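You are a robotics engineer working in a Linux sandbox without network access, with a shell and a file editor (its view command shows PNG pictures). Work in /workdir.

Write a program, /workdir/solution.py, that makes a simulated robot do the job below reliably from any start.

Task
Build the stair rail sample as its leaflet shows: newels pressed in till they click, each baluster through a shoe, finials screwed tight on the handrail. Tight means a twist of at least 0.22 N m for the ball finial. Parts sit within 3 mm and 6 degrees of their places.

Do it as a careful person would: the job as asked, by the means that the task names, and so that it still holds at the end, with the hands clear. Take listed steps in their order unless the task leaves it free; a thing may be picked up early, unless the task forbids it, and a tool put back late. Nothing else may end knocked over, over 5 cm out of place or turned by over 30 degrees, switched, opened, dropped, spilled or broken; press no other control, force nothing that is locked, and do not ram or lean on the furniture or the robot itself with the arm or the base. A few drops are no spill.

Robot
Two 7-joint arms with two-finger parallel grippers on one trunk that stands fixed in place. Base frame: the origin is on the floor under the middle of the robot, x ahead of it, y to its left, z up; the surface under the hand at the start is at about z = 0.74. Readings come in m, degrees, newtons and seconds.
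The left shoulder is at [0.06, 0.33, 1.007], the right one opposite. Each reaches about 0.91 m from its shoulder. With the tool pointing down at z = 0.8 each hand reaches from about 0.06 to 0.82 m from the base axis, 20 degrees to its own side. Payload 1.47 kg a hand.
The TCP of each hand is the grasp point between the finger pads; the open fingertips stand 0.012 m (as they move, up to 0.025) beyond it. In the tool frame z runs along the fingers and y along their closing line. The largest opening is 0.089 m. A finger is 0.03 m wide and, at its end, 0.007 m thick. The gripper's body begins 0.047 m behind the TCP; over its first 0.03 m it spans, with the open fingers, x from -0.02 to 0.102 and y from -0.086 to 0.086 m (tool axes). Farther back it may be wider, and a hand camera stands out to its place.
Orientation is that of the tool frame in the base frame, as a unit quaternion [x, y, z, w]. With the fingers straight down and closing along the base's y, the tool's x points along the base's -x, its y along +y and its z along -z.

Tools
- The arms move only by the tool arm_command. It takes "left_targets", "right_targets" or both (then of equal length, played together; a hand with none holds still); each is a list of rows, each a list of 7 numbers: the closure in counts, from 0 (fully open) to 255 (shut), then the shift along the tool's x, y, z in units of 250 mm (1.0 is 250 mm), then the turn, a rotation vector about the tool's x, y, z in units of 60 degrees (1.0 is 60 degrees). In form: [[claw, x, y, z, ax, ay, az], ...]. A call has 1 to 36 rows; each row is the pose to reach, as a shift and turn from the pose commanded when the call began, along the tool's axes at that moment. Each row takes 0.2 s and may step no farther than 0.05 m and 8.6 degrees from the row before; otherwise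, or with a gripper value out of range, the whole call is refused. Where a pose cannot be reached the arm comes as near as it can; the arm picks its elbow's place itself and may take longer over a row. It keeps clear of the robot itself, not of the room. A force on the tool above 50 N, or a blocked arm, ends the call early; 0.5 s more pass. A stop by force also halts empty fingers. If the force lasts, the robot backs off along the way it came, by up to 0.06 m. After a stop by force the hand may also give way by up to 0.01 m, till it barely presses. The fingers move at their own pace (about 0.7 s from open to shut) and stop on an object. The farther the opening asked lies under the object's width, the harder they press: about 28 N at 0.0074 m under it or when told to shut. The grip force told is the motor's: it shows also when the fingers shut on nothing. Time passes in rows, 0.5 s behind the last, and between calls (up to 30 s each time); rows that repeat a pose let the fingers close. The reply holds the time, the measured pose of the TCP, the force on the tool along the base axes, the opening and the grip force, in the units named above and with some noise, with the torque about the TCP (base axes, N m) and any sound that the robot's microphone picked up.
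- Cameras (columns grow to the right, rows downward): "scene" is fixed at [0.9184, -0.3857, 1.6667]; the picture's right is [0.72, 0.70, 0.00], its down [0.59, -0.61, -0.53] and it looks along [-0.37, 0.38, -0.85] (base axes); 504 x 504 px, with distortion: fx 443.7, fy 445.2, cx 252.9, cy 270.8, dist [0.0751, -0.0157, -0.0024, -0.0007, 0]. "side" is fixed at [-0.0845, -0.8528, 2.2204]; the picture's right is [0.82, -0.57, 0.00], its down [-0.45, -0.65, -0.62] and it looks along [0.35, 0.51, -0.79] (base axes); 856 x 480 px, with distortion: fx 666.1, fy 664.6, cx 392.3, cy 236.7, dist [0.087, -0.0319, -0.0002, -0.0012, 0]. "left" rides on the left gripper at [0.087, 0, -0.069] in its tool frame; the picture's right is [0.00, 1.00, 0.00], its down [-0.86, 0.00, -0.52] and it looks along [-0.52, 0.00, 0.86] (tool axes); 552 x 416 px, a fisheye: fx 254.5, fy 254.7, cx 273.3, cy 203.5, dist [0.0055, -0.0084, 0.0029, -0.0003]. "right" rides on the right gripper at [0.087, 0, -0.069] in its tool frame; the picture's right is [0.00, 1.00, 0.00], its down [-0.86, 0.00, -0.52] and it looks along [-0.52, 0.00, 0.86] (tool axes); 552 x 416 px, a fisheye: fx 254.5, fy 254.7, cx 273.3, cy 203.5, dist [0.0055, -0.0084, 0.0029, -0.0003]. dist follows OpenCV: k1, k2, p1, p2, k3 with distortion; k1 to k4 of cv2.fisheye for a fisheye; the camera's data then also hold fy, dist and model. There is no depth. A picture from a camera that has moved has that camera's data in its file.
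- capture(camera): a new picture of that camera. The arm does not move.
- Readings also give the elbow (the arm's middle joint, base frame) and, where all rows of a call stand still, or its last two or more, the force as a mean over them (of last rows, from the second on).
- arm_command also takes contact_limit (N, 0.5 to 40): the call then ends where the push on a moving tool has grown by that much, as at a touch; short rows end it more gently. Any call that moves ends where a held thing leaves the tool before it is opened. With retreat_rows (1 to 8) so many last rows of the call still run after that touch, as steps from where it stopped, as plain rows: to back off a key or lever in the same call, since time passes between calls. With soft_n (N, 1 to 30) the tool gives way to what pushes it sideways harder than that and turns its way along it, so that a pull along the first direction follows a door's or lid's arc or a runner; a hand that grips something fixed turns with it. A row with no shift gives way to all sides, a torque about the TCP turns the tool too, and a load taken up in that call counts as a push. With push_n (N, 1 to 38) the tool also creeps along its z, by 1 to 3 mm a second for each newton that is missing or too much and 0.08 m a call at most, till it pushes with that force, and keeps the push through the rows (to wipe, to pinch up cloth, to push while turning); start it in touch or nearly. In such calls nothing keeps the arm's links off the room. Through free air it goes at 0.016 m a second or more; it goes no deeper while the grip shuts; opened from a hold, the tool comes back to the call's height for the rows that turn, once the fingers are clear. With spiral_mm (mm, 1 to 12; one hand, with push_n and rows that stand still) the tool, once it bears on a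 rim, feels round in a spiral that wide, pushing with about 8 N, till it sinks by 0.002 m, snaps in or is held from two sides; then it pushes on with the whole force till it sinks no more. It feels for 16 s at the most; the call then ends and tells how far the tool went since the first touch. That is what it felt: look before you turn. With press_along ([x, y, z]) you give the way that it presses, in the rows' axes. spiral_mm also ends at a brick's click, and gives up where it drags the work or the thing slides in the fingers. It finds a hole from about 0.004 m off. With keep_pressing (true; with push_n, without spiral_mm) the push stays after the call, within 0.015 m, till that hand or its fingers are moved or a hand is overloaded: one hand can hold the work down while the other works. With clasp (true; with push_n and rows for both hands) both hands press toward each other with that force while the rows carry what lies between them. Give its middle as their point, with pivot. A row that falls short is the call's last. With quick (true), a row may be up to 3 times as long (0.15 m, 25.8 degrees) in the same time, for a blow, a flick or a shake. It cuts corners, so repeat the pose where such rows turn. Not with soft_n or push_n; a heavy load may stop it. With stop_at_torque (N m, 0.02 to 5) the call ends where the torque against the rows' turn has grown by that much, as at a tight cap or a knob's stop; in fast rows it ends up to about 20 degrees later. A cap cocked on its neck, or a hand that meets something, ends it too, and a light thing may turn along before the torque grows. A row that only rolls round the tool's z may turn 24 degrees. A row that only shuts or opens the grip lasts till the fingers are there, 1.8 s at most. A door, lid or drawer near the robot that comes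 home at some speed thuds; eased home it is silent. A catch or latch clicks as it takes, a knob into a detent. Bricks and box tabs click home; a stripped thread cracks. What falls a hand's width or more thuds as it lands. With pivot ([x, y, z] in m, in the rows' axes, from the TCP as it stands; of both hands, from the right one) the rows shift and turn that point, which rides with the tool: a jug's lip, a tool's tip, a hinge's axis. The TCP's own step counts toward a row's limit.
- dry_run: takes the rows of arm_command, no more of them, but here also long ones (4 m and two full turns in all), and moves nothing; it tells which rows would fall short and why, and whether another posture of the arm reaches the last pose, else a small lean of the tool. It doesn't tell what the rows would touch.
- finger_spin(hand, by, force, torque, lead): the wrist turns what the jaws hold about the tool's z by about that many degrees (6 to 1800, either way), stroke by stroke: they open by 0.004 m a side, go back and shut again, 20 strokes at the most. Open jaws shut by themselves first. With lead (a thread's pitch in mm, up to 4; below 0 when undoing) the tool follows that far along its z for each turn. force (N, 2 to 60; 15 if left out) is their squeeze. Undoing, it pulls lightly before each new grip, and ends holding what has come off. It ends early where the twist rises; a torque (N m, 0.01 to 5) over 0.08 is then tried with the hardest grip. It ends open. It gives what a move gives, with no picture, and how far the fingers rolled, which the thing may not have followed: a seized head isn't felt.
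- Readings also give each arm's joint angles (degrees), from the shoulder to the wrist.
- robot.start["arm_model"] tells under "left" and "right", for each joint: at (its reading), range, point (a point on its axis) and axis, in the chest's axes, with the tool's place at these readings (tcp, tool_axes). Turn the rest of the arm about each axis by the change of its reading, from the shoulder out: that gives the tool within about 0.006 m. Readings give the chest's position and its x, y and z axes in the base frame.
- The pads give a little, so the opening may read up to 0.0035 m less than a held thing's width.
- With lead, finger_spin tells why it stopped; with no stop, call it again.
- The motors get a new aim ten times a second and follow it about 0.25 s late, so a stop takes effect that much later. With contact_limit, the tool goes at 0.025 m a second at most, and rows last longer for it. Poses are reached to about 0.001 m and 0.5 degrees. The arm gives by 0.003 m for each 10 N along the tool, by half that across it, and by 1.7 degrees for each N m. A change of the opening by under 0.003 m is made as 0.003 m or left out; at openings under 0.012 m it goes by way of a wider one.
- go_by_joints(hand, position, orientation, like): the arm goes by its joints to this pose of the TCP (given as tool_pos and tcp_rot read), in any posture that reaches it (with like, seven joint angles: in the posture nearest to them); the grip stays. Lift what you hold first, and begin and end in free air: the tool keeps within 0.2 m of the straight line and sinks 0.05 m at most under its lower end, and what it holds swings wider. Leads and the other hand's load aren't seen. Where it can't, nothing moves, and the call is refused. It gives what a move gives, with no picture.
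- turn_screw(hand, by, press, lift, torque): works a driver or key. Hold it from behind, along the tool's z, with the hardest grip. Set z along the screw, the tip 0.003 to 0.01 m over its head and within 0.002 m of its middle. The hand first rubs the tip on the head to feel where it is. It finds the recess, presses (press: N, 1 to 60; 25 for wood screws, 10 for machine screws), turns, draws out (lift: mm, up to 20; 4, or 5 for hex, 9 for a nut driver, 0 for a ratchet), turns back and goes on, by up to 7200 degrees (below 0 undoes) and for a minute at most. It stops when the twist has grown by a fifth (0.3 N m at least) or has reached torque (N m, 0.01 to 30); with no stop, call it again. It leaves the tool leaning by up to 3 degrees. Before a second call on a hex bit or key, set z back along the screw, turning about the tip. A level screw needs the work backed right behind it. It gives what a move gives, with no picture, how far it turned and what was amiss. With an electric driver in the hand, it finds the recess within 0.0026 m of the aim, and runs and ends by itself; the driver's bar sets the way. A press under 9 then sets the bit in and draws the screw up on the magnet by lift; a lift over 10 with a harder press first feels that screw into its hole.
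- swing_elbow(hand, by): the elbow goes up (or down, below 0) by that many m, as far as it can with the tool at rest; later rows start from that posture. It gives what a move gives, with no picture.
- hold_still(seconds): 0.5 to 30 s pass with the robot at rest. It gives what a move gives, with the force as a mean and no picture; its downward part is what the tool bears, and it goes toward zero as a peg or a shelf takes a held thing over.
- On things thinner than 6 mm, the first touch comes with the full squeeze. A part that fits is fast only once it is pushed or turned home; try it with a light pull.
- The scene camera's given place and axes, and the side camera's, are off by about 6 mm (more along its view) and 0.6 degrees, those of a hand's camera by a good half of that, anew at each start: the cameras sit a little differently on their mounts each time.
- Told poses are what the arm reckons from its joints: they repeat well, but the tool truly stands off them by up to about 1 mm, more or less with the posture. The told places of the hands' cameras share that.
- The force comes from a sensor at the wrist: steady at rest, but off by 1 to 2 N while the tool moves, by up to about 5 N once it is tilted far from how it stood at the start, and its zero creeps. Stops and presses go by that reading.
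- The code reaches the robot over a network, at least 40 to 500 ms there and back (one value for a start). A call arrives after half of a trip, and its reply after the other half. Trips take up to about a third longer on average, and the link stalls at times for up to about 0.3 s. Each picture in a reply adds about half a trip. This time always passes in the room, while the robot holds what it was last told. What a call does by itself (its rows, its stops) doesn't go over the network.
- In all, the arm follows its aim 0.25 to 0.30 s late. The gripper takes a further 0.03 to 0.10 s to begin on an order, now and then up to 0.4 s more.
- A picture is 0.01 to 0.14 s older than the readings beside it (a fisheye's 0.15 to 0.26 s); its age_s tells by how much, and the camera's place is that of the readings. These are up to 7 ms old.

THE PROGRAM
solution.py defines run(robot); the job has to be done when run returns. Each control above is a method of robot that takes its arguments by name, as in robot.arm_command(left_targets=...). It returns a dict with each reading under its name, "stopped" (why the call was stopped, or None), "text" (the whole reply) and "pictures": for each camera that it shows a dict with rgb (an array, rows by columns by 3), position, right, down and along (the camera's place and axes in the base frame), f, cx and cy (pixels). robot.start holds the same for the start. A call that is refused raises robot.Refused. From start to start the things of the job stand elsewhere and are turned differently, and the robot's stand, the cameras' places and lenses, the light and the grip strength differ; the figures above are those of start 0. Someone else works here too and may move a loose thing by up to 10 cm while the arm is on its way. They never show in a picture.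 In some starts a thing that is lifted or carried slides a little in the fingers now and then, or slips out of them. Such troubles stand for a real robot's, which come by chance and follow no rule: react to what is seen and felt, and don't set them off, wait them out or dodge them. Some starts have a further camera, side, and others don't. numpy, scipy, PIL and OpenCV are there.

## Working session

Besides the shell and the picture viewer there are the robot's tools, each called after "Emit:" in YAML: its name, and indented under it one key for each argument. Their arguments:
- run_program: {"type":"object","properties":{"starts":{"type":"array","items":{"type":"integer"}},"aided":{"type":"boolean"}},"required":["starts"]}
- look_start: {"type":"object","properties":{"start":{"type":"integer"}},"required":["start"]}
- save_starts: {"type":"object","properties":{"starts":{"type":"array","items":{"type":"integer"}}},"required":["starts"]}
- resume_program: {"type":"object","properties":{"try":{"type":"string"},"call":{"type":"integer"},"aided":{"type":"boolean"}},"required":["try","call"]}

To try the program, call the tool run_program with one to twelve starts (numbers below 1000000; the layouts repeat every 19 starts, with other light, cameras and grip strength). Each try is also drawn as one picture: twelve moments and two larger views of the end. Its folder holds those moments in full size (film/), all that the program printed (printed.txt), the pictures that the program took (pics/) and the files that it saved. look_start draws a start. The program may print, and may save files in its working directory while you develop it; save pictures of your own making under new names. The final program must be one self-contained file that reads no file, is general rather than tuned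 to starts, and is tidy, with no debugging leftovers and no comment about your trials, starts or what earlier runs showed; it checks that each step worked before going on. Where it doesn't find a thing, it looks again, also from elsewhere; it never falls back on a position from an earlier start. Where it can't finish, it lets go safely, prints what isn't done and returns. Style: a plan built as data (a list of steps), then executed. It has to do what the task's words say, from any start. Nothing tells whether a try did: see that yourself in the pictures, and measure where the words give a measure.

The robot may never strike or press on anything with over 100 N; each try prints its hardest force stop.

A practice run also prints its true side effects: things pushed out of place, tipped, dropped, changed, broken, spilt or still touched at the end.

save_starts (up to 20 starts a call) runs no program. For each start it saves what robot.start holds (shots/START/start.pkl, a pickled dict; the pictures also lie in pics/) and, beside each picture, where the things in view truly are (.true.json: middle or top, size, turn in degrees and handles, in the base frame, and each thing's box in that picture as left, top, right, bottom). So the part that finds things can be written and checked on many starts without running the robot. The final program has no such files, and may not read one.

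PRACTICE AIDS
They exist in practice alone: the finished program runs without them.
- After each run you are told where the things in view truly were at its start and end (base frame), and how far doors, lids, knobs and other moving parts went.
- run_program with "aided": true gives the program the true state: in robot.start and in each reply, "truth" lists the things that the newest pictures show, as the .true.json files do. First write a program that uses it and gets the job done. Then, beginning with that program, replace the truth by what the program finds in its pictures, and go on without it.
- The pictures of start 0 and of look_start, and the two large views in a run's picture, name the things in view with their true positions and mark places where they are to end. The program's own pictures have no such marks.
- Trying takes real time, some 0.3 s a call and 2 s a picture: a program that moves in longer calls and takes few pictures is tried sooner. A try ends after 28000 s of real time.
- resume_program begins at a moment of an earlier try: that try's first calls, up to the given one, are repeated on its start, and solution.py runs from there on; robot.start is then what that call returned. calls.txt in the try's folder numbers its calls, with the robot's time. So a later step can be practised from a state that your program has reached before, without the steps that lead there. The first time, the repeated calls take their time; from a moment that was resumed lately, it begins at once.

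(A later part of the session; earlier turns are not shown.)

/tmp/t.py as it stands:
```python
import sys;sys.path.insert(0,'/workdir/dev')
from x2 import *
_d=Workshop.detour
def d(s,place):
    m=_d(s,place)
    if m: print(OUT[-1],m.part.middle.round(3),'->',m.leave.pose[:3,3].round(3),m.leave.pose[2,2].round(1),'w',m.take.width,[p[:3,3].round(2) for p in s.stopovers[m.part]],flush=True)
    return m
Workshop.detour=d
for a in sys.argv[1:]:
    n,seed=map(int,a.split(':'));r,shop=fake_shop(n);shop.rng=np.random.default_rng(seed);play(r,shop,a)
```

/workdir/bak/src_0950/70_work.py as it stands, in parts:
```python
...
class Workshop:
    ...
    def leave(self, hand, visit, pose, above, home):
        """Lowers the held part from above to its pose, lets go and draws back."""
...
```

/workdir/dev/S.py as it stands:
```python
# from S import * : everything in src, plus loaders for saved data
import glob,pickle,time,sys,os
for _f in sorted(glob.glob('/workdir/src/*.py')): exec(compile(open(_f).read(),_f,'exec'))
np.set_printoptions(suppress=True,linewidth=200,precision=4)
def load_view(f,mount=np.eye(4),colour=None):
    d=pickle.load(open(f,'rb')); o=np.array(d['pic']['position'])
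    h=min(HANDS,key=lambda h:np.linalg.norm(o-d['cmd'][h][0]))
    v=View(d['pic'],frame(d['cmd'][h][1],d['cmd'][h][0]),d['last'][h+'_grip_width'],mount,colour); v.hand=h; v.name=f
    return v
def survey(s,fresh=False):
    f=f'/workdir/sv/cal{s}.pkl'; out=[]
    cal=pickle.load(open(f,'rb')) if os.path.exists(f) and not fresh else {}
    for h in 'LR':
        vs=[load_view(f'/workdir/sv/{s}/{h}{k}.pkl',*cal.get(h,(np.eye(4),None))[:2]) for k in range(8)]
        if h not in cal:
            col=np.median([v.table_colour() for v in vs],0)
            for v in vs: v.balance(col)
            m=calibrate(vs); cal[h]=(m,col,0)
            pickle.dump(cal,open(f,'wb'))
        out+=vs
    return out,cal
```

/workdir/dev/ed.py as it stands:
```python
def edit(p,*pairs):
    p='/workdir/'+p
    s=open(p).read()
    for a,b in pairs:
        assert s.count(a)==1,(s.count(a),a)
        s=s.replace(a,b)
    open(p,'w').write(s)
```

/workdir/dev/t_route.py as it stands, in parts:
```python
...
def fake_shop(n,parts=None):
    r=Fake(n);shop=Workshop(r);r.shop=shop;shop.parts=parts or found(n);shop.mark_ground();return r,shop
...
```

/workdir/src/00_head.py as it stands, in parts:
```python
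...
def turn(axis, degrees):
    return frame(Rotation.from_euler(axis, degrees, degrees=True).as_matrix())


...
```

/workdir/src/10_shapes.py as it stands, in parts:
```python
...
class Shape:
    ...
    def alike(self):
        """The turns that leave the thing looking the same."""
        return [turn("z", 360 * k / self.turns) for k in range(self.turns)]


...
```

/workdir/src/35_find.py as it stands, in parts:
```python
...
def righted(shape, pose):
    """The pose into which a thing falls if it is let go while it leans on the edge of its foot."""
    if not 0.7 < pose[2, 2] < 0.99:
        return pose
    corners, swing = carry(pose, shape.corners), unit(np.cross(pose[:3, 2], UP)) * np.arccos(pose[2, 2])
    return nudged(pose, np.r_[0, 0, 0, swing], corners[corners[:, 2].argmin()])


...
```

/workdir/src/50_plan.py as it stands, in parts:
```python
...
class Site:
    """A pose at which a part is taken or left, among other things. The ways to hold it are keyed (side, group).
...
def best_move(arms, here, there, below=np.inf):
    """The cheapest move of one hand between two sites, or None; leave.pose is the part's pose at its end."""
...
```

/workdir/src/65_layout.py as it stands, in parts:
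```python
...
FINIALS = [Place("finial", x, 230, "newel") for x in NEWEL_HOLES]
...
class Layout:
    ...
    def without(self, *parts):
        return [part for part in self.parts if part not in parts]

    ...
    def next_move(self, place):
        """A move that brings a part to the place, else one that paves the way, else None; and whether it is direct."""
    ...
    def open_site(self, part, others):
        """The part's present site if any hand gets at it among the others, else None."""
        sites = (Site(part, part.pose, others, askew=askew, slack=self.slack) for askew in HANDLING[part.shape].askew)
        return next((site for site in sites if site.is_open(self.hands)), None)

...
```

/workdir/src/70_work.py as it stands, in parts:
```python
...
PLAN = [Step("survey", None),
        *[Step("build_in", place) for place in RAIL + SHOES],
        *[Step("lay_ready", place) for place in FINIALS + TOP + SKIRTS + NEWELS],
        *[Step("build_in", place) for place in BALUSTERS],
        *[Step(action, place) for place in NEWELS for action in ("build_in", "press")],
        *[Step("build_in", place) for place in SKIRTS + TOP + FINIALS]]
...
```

```bash
cd /workdir; export OMP_NUM_THREADS=1 OPENBLAS_NUM_THREADS=1; grep -n "FINIAL\|def righted" -A6 src/10_shapes.py | head -90; cat > /tmp/t3.py <<'E'
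import sys;sys.path.insert(0,'/workdir/dev')
from x2 import *
import S
r,shop=fake_shop(10)
for step in PLAN[1:7]: getattr(shop,step.action)(step.place)
place=FINIALS[1]
m,d=shop.next_move(place);part=m.part;part.pose=m.leave.pose
print(part.pose.round(3))
st=shop.stopovers[part][0]
others=shop.without(part)
for name,pose in (('as left',part.pose),('righted',righted(part.shape,part.pose))):
    print(name,pose.round(2))
    mv=best_move(shop.hands,Site(part,pose,others),Site(part,st,others))
    print('fresh',mv and (mv.arm.name,mv.cost))
    part.pose=pose
    mv=best_move(shop.hands,shop.open_site(part,others),Site(part,st,others))
    print('opened',mv and (mv.arm.name,mv.cost))
E
timeout 550 python3 /tmp/t3.py
```

```text
195:FINIAL = Shape(
196-    [(WOOD, turned((0, 15.5), (15.2, 15.5), (17, 10),
197-                   *[(34.4 + 17.6 * np.sin(t), 17.6 * np.cos(t)) for t in np.radians(range(-54, 90, 17))]))],
198-    [(-14, 14, -14, 14, 0, 18), (-15.5, 15.5, -15.5, 15.5, 18, 52)],
199-    [(circle(0, 4.5, corners=8), DOWNWARD, False)], spacing=2.5, turns=24)
200-BALL = np.array([0, 0, 34.4]) * MM
201-RACK = Shape([(WOOD, [oblong(0, 240, 70), oblong(38, 240, 70)])], [(-120, 120, -35, 35, 0, 38)], spacing=5, turns=2)
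[[ 0.468 -0.782  0.412  0.619]
 [-0.179  0.373  0.91  -0.167]
 [-0.865 -0.5    0.035  0.757]
 [ 0.     0.     0.     1.   ]]
as left [[ 0.47 -0.78  0.41  0.62]
 [-0.18  0.37  0.91 -0.17]
 [-0.87 -0.5   0.03  0.76]
 [ 0.    0.    0.    1.  ]]
fresh None
opened None
righted [[ 0.47 -0.78  0.41  0.62]
 [-0.18  0.37  0.91 -0.17]
 [-0.87 -0.5   0.03  0.76]
 [ 0.    0.    0.    1.  ]]
fresh None
opened None
```

```bash
cd /workdir; export OMP_NUM_THREADS=1 OPENBLAS_NUM_THREADS=1; grep -n "def righted" -A14 src/*.py; grep -n "class Rest" -A30 src/*.py; cat >> /tmp/t3.py <<'E'
for k in range(0,12):
    pose=m.leave.pose@turn('z',30*k)
    mv=best_move(shop.hands,Site(part,pose,others),Site(part,st,others))
    print(k,pose[2,:2].round(2),Site(part,pose,others).rise,mv and (mv.arm.name,mv.cost))
E
timeout 550 python3 /tmp/t3.py | tail -12
```

```text
src/35_find.py:54:def righted(shape, pose):
src/35_find.py-55-    """The pose into which a thing falls if it is let go while it leans on the edge of its foot."""
src/35_find.py-56-    if not 0.7 < pose[2, 2] < 0.99:
src/35_find.py-57-        return pose
src/35_find.py-58-    corners, swing = carry(pose, shape.corners), unit(np.cross(pose[:3, 2], UP)) * np.arccos(pose[2, 2])
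src/35_find.py-59-    return nudged(pose, np.r_[0, 0, 0, swing], corners[corners[:, 2].argmin()])
src/35_find.py-60-
src/35_find.py-61-
src/35_find.py-62-def clearest(views, point, count):
src/35_find.py-63-    """The views that show a point best."""
src/35_find.py-64-    def merit(view):
src/35_find.py-65-        shown = view.shows(view.project(point)[None, None])[0, 0]
src/35_find.py-66-        return (0.2 + shown) * (unit(point - view.eye) @ view.pose[:3, 2]) / np.linalg.norm(point - view.eye)
src/35_find.py-67-    return sorted(views, key=merit, reverse=True)[:count]
src/35_find.py-68-
src/35_find.py:4:class Rest:
src/35_find.py-5-    """One way in which a thing may lie on the table, and the heights (mm) at which it is told best.
src/35_find.py-6-
src/35_find.py-7-    Only in a steady way is a thing ever put down. A way without heights serves only to right a thing that is upset.
src/35_find.py-8-    """
src/35_find.py-9-
src/35_find.py-10-    def __init__(self, shape, heights, tipped=0.0, steady=True, about="y"):
src/35_find.py-11-        pose = turn(about, tipped) @ shift(*-shape.middle)
src/35_find.py-12-        self.pose = shift(z=TABLE - carry(pose, shape.corners)[:, 2].min()) @ pose
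src/35_find.py-13-        self.shape, self.heights, self.steady = shape, heights, steady
src/35_find.py-14-        self.turns = shape.turns if tipped % 180 == 0 else 1
src/35_find.py-15-        self.reach = np.linalg.norm(carry(self.pose, shape.corners)[:, :2], axis=1).max()
src/35_find.py-16-
src/35_find.py-17-    def at(self, x, y, yaw):
src/35_find.py-18-        return shift(x, y) @ turn("z", yaw) @ self.pose
src/35_find.py-19-
src/35_find.py-20-    def stencil(self, height, step):
src/35_find.py-21-        """A picture of its section, above 0 within and below 0 in a band around it."""
src/35_find.py-22-        half = int(self.reach / step) + 6
src/35_find.py-23-        spots = table_grid(step / 3, TABLE + (height - 1) * MM, np.array([[-half - 1 / 3, half + 0.5]] * 2) * step)
src/35_find.py-24-        section = self.shape.contains(carry(inverse(self.pose), spots.reshape(-1, 3))).reshape(spots.shape[:2])
src/35_find.py-25-        section = section.astype(np.uint8)
src/35_find.py-26-        for label in self.shape.labels:
src/35_find.py-27-            corners = (carry(self.pose, label) - spots[0, 0])[:, 1::-1] * 3 / step
src/35_find.py-28-            cv2.fillConvexPoly(section, corners.round().astype(np.int32), 0)
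src/35_find.py-29-        band = cv2.dilate(section, cv2.getStructuringElement(cv2.MORPH_ELLIPSE, (19, 19))) - section
src/35_find.py-30-        both = section / max(section.sum(), 1) - band / max(band.sum(), 1)
src/35_find.py-31-        return 9 * cv2.resize(both.astype(np.float32), (2 * half + 1,) * 2, interpolation=cv2.INTER_AREA)
src/35_find.py-32-
src/35_find.py-33-
src/35_find.py-34-# For each shape: the ways in which it is laid out, then the ways in which it may come down after a fall.
0 [-0.87 -0.5 ] 0.03 None
1 [-1. -0.] 0.025 ('left', np.float64(3.3925136734828114))
2 [-0.87  0.5 ] 0.03 None
3 [-0.5   0.87] 0.03 None
4 [-0.  1.] 0.025 ('left', np.float64(3.392513673482812))
5 [0.5  0.87] 0.03 None
6 [0.87 0.5 ] 0.03 None
7 [ 1. -0.] 0.025 ('left', np.float64(3.392513673482798))
8 [ 0.87 -0.5 ] 0.03 None
9 [ 0.5  -0.87] 0.03 None
10 [-0. -1.] 0.025 ('left', np.float64(3.392513673482794))
11 [-0.5  -0.87] 0.03 None
```

```bash
cd /workdir; export OMP_NUM_THREADS=1 OPENBLAS_NUM_THREADS=1; grep -n "sideways" bak/src_1650/50_plan.py | head; ls runs | tail -30; grep -n -i "finial" runs/015_start48/printed.txt | cut -c1-200 | head -20; sed -n 34,53p src/35_find.py; grep -n "def alike" -A5 src/10_shapes.py
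```

```text
24:    it then turns square in the fingers. sideways is the (width, patch) by which it is gripped if it lies on its side.
28:                 leans=range(-180, 180, 5), most_lean=91, askew=(0,), sideways=None):
33:        for roll, lean in itertools.product((90, -90) if sideways else (), range(-30, 31, 10)):
34:            group = self._group(lean, sideways[1], (0, 0), need, sideways[0] * MM)
67:             leans=UPRIGHT, sideways=(40, (-14, 14, -20, 20))),
014_start4
014_start5
014_start7
014_start8
014_start9
015_start38
015_start39
015_start40
015_start41
015_start42
015_start43
015_start44
015_start45
015_start46
015_start47
015_start48
015_start49
016_start50
016_start51
016_start52
016_start53
016_start54
016_start55
016_start56
016_start57
016_start58
016_start59
016_start60
016_start61
017_start54
# For each shape: the ways in which it is laid out, then the ways in which it may come down after a fall.
RESTS = {
    BASE: ([Rest(BASE, [32])], []),
    HANDRAIL: ([Rest(HANDRAIL, [32])], [Rest(HANDRAIL, [44], 90, steady=False, about="x"), Rest(HANDRAIL, [], 90)]),
    SHOE_RAIL: ([Rest(SHOE_RAIL, [16])], [Rest(SHOE_RAIL, [44], 90, steady=False, about="x")]),
    STAND: ([Rest(STAND, [26])], []),
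    RACK: ([Rest(RACK, [32])], []),
    LEAFLET: ([Rest(LEAFLET_PICTURE, [42])], []),
    SHOE: ([Rest(SHOE, [8, 16])], [Rest(SHOE, [16], 180), Rest(SHOE, [16], 90, steady=False),
                                   Rest(SHOE, [16], 114), Rest(SHOE, [], 40)]),
    FINIAL: ([Rest(FINIAL, [16], 88)], [Rest(FINIAL, [8, 32])]),
    WHITE_NEWEL: ([Rest(WHITE_NEWEL, [42], 90), Rest(WHITE_NEWEL, [180], steady=False)], []),
    OAK_NEWEL: ([Rest(OAK_NEWEL, [26], 90), Rest(OAK_NEWEL, [42, 100, 180], steady=False)], []),
    TWISTED: ([], [Rest(TWISTED, [8], 89.5), Rest(TWISTED, [62, 116, 170], steady=False)]),
    KNUCKLE: ([], [Rest(KNUCKLE, [8], 86.5), Rest(KNUCKLE, [62, 116, 170], steady=False)]),
    **{skirt: ([Rest(skirt, [26])], [Rest(skirt, [26], 180), Rest(skirt, [32], 100)])
       for skirt in (WHITE_SKIRT, OAK_SKIRT)},
}


131:    def alike(self):
132-        """The turns that leave the thing looking the same."""
133-        return [turn("z", 360 * k / self.turns) for k in range(self.turns)]
134-
135-
136-UP, DOWNWARD = (0, 0, 1), (0, 0, -1)
```

```bash
cd /workdir; export OMP_NUM_THREADS=1 OPENBLAS_NUM_THREADS=1; python3 - <<'E'
import sys;sys.path.insert(0,'dev')
from ed import edit
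edit('src/35_find.py',('''    """The pose into which a thing falls if it is let go while it leans on the edge of its foot."""
''','''    """The pose in which a thing stays once it is let go, its y level; leaning on the edge of its foot, it falls back."""
    pose = min(pose @ np.array(shape.alike()), key=lambda alike: round(abs(alike[2, 1]), 1))
'''))
E
grep -n "righted" src/*.py; awk 'length>120' src/*.py; cat build.py; head -20 dev/t_close.py; (timeout 570 python3 /tmp/t.py 10:0 10:1 > /tmp/a.txt 2>&1 &) ; timeout 570 python3 /tmp/t.py 10:2 10:3; sleep 20; cat /tmp/a.txt
```

```text
src/35_find.py:54:def righted(shape, pose):
src/70_work.py:258:        part.pose = righted(part.shape, visit.pose)
    """The pose in which a thing stays once it is let go, its y level; leaning on the edge of its foot, it falls back."""
import glob,sys
# build.py [devfile] : concatenates src/*.py (+ a dev hook file) into solution.py
src=''.join(open(f).read() for f in sorted(glob.glob('/workdir/src/*.py'))).rstrip()+'\n'
def text(): return src
if __name__=='__main__':
    extra=''.join('\n\n'+open(f).read() for f in sys.argv[1:])
    open('/workdir/solution.py','w').write(src+extra)
    print(len(src.splitlines()),'lines')
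import sys;sys.path.insert(0,'/workdir/dev')
from dr import *
from t_find import ORDER,yaw_part
SH={n:s for n,s,_ in ORDER}
def found(s): return [Part(n,SH[n],p) for n,p in pickle.load(open(f'/workdir/sv/found{s}.pkl','rb'))]
_c={}
def close(s,name):
    if s not in _c: _c[s]=pickle.load(open(f'/workdir/sv/cal{s}.pkl','rb'))
    f=f'/workdir/runs/005_start{s}/{name}.pkl';h=load_view(f).hand[0].upper()
    return load_view(f,*_c[s][h][:2])
def show(s,pname,names,idx=0,scale=3,crop=(600,450),gam=1,free=None,pose=None):
    P=found(s);part=[p for p in P if p.name==pname][idx];oth=[p for p in P if p is not part and p.name!='rack'];ims=[]
    vs=[close(s,n) for n in names]
    p0=part.pose if pose is None else pose
    for v in vs:
        p=fit(part.shape,p0,[v],on_table(3,3) if free is None else free,oth)
        print(pname,v.name[-12:],np.round((p[:3,3]-p0[:3,3])*1000,1),round(angle_between(p,p0),1),np.round(support(part.shape,p,[v],oth),2))
        ims.append(draw(v,[(part.shape,p)],scale,crop,oth,gam))
    return ims
ffi*:l-33,55(3.2) [0.437 0.329 0.757] -> [0.704 0.044 0.74 ] 1.0 w 0.035 []
ffi*:l-10,20(5.5 39s) [0.734 0.265 0.757] -> [ 0.668 -0.088  0.757] 0.0 w 0.052000000000000005 [array([ 0.66, -0.09,  0.74])]
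ffi*:r-23,65(2.8) [ 0.654 -0.066  0.757] -> [ 0.66  -0.091  0.74 ] 1.0 w 0.035 [array([ 0.66, -0.09,  0.74])]
10:2 sim 757 cpu 115 ffi*:l-33,55(3.2) ffi*:l-10,20(5.5 39s) ffi*:r-23,65(2.8)
ffi*:l-28,60(3.0 10s) [0.437 0.329 0.757] -> [0.688 0.01  0.74 ] 1.0 w 0.035 []
ffi*:l10,-20(6.1 46s) [0.734 0.265 0.757] -> [0.397 0.371 0.757] 0.0 w 0.052000000000000005 [array([ 0.66, -0.12,  0.74])]
ffi*:l38,-50(4.3) [0.418 0.355 0.757] -> [ 0.66  -0.124  0.74 ] 1.0 w 0.035 [array([ 0.66, -0.12,  0.74])]
10:3 sim 749 cpu 122 ffi*:l-28,60(3.0 10s) ffi*:l10,-20(6.1 46s) ffi*:l38,-50(4.3)
ffi*:l-28,60(3.1) [0.437 0.329 0.757] -> [0.668 0.056 0.74 ] 1.0 w 0.035 []
ffi*:l-10,20(5.4 29s) [0.734 0.265 0.757] -> [ 0.619 -0.167  0.757] 0.0 w 0.052000000000000005 [array([ 0.65, -0.11,  0.74])]
ffi*:r-28,60(2.8) [ 0.63  -0.143  0.757] -> [ 0.516 -0.405  0.74 ] 1.0 w 0.035 [array([ 0.65, -0.11,  0.74])]
10:0 sim 755 cpu 104 ffi*:l-28,60(3.1) ffi*:l-10,20(5.4 29s) ffi*:r-28,60(2.8)
ffi*:l-23,65(2.8) [0.437 0.329 0.757] -> [0.691 0.118 0.74 ] 1.0 w 0.035 []
ffi*:l-10,20(5.5 39s) [0.734 0.265 0.757] -> [ 0.65  -0.104  0.757] 0.0 w 0.052000000000000005 [array([ 0.65, -0.12,  0.74])]
ffi*:r-23,65(2.8 11s) [ 0.639 -0.081  0.757] -> [ 0.654 -0.123  0.74 ] 1.0 w 0.035 [array([ 0.65, -0.12,  0.74])]
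10:1 sim 755 cpu 120 ffi*:l-23,65(2.8) ffi*:l-10,20(5.5 39s) ffi*:r-23,65(2.8 11s)
```

```bash
cd /workdir; export OMP_NUM_THREADS=1 OPENBLAS_NUM_THREADS=1; python3 - <<'E'
import sys;sys.path.insert(0,'dev')
from ed import edit
edit('src/35_find.py',('''    """The pose in which a thing stays once it is let go, its y level; leaning on the edge of its foot, it falls back."""
''','''    """The pose of a thing that is let go, with its y level: if it leans on the edge of its foot, it falls back."""
'''))
E
awk 'length>120' src/*.py; cp -r src bak/src_0030; cat dev/log_hook.py | head -90; (python3 dev/t_route.py 0 1 2 3 4 5 6 7 8 9 > /tmp/r1.txt 2>&1 &); (python3 dev/t_route.py 11 12 13 14 15 16 17 18 > /tmp/r2.txt 2>&1 &); sleep 560; cat /tmp/r1.txt /tmp/r2.txt
```

```text
# dev only: logs every call, fit and picture
import pickle,time,traceback,re
_LOG=open('log.txt','w');_S={'n':0,'t':0,'truth':None,'shop':None}
np.set_printoptions(suppress=True,linewidth=200,precision=2)
def log(*a): print(f"[{_S['n']} {_S['t']:.0f}s]",*a,file=_LOG,flush=True)
class _Robot:
    def __init__(s,r): s._r=r; s.start=r.start; s.Refused=r.Refused; s.pics=0
    def __getattr__(s,name):
        f=getattr(s._r,name)
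        def call(**kw):
            try: r=f(**kw)
            except s.Refused as e: log('REFUSED',name,e); raise
            _S['n']+=1; _S['t']=r.get('time_s',_S['t'])
            if name=='capture':
                s.pics+=1; _S['pic']=r['pictures'][kw['camera']]; _S['truth']=r.get('truth'); return r
            if name=='hold_still' and kw['seconds']<=0.5: return r
            h=kw.get('hand') or ('left' if 'left_targets' in kw else 'right')
            opt={k:v for k,v in kw.items() if k not in('hand','left_targets','right_targets','position','orientation','like','press_along')}
            extra=[l for l in r['text'].splitlines() if not re.match(r'(time_s|left_|right_|chest|truth)',l)]
            if name=='dry_run': log(name,r['text']); return r
            rows=kw.get(h+'_targets')
            info=f"{len(rows)}r c{rows[-1][0]:.0f} d{np.array(rows[-1][1:4])*250} a{np.linalg.norm(rows[-1][4:])*60:.1f}" if rows else ''
            if name=='go_by_joints': info=f"dJ{np.abs(np.array(r[h+'_joint angles'])-kw['like']).max():.0f} J{np.round(r[h+'_joint angles']).astype(int)}"
            log(name[:3],h[0],info,opt or '','p',np.array(r[h+'_tool_pos'])*1000,'F',r[h+'_force'],'M',r[h+'_wrist_torque'],'w',r[h+'_grip_width'],'STOP '+str(r['stopped']) if r['stopped'] else '',*extra)
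            return r
        return call
_look=Hand.look
def _look2(self):
    v=_look(self);shop=_S['shop'];v.n=_S['n']
    pic={k:x for k,x in _S['pic'].items()}
    pic['rgb']=cv2.imencode('.png',np.asarray(pic['rgb'],np.uint8))[1]
    pickle.dump(dict(pic=pic,hand=self.name,tool=self.tool,opening=self.opening,mount=self.mount,colour=self.colour,truth=_S['truth'],joints=[h.joints for h in shop.hands],
        parts=[(p.name,p.pose,p.seat,p is self.held) for p in shop.parts]),open(f"v{_S['n']:04d}.pkl",'wb'))
    log('look',self.name[0]);return v
Hand.look=_look2
def _planned(name):
    f=getattr(Workshop,name)
    def g(s,place):
        t=time.process_time();m=f(s,place);L=lambda T:int(round(np.degrees(lean_of(T))*np.sign(T[2,0]+1e-9)))
        log('####',name,place.name,place.x,*([m.part.name,m.arm.name,'lean',L(m.take.tool),L(m.leave.tool),f'askew {m.take.askew} w {m.take.width*1000:.0f}/{m.take.opening*1000:.0f} cost {m.cost:.1f} from',m.part.pose[:3,3]*1000,'to',m.leave.pose[:3,3]*1000] if m else ['NONE']),f'{time.process_time()-t:.0f}s');return m
    setattr(Workshop,name,g)
_planned('direct_move');_planned('detour')
def _truth(part,pose):
    T=[t for t in _S['truth'] or [] if part.name.split()[-1] in t['name'].split()[-1:]]
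    if not T: return ''
    m=carry(pose,part.shape.middle);t=min(T,key=lambda t:np.linalg.norm(m-t['centre']))
    yaw=np.degrees(np.arctan2(pose[1,0],pose[0,0]))
    return f"vs truth {(m-t['centre'])*1000} yaw {(yaw-t['yaw']+45)%90-45:.1f} tilt {np.degrees(np.arccos(np.clip(pose[2,2],-1,1))):.1f}/{t['tilt']}"
_refit=Workshop.refit
def _refit2(self,part,views,free,*a,**k):
    before=part.pose;pose,share,edges=_refit(self,part,views,free,*a,**k)
    log('   fit',part.name,'moved',(carry(pose,part.shape.middle)-carry(before,part.shape.middle))*1000,f'{angle_between(pose,before):.1f}deg share {share:.2f}/{edges:.0f}',_truth(part,pose))
    return pose,share,edges
Workshop.refit=_refit2
def _trace(cls,name):
    f=getattr(cls,name)
    def g(self,*a,**k):
        log('==',name,*[getattr(x,'name',x) for x in a if isinstance(x,(str,Part,Hand,Trouble,Place))]);t=time.process_time()
        try: return f(self,*a,**k)
        except Trouble as e: log('TROUBLE in',name,e); raise
    setattr(cls,name,g)
for _n in TRACE if 'TRACE' in globals() else ('build_in','take','put_down','lower','press','screw','search_for','inspect','clear_hands'):
    if hasattr(Workshop,_n): _trace(Workshop,_n)
_init=Workshop.__init__
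def _init2(self,robot): _init(self,robot); _S['shop']=self
Workshop.__init__=_init2
_run=run
def run(robot):
    try: _run(_Robot(robot))
    except Exception as e: log(traceback.format_exc()); print('EXC',repr(e))
    log('end cpu',time.process_time())
0 sim 744 cpu 96 ssh*:r50,50A30(4.9) ffi*:l-18,70(2.9) ffi*:l-28,60(4.7)
1 sim 714 cpu 68 ffi*:l-23,65(2.8) ffi*:l-28,60(3.4)
2 sim 703 cpu 79 ffi*:l53,-35(3.0) ffi*:r-28,60(2.7 12s)
3 sim 739 cpu 117 ffi*:l-38,50(2.6 11s) ffi*:l-22,-22(2.2 43s) ffi*:l-33,55(2.6 10s)
4 sim 715 cpu 66 ffi*:l-23,65(3.0) ffi*:r53,-35(2.9)
5 sim 712 cpu 95 ffi*:r43,-45(2.9 16s) ffi*:r-38,50(2.8 16s)
11 sim 733 cpu 93 ffi*:l48,-40(2.7 10s) ffi*:r43,-45(2.9 16s)
12 sim 780 cpu 198 ffi*:l-28,60(2.4) ffi*:l-23,65(2.9 15s) wne*:l45,45(5.4 38s) NO-oak newel 9s NO-oak newel 45s one*:l35,35(3.1 31s)
13 sim 768 cpu 143 ffi*:l-12,-12(1.9 30s) ffi*:l48,-40(3.1) ffi*:l-33,55(2.8 13s) wne*:l30,30(2.5 32s)
14 sim 733 cpu 87 ffi*:l-23,65(3.6) ffi*:r43,-45(3.2 13s)
```

```bash
cd /workdir; python3 build.py dev/log_hook.py
```

```text
2070 lines
```

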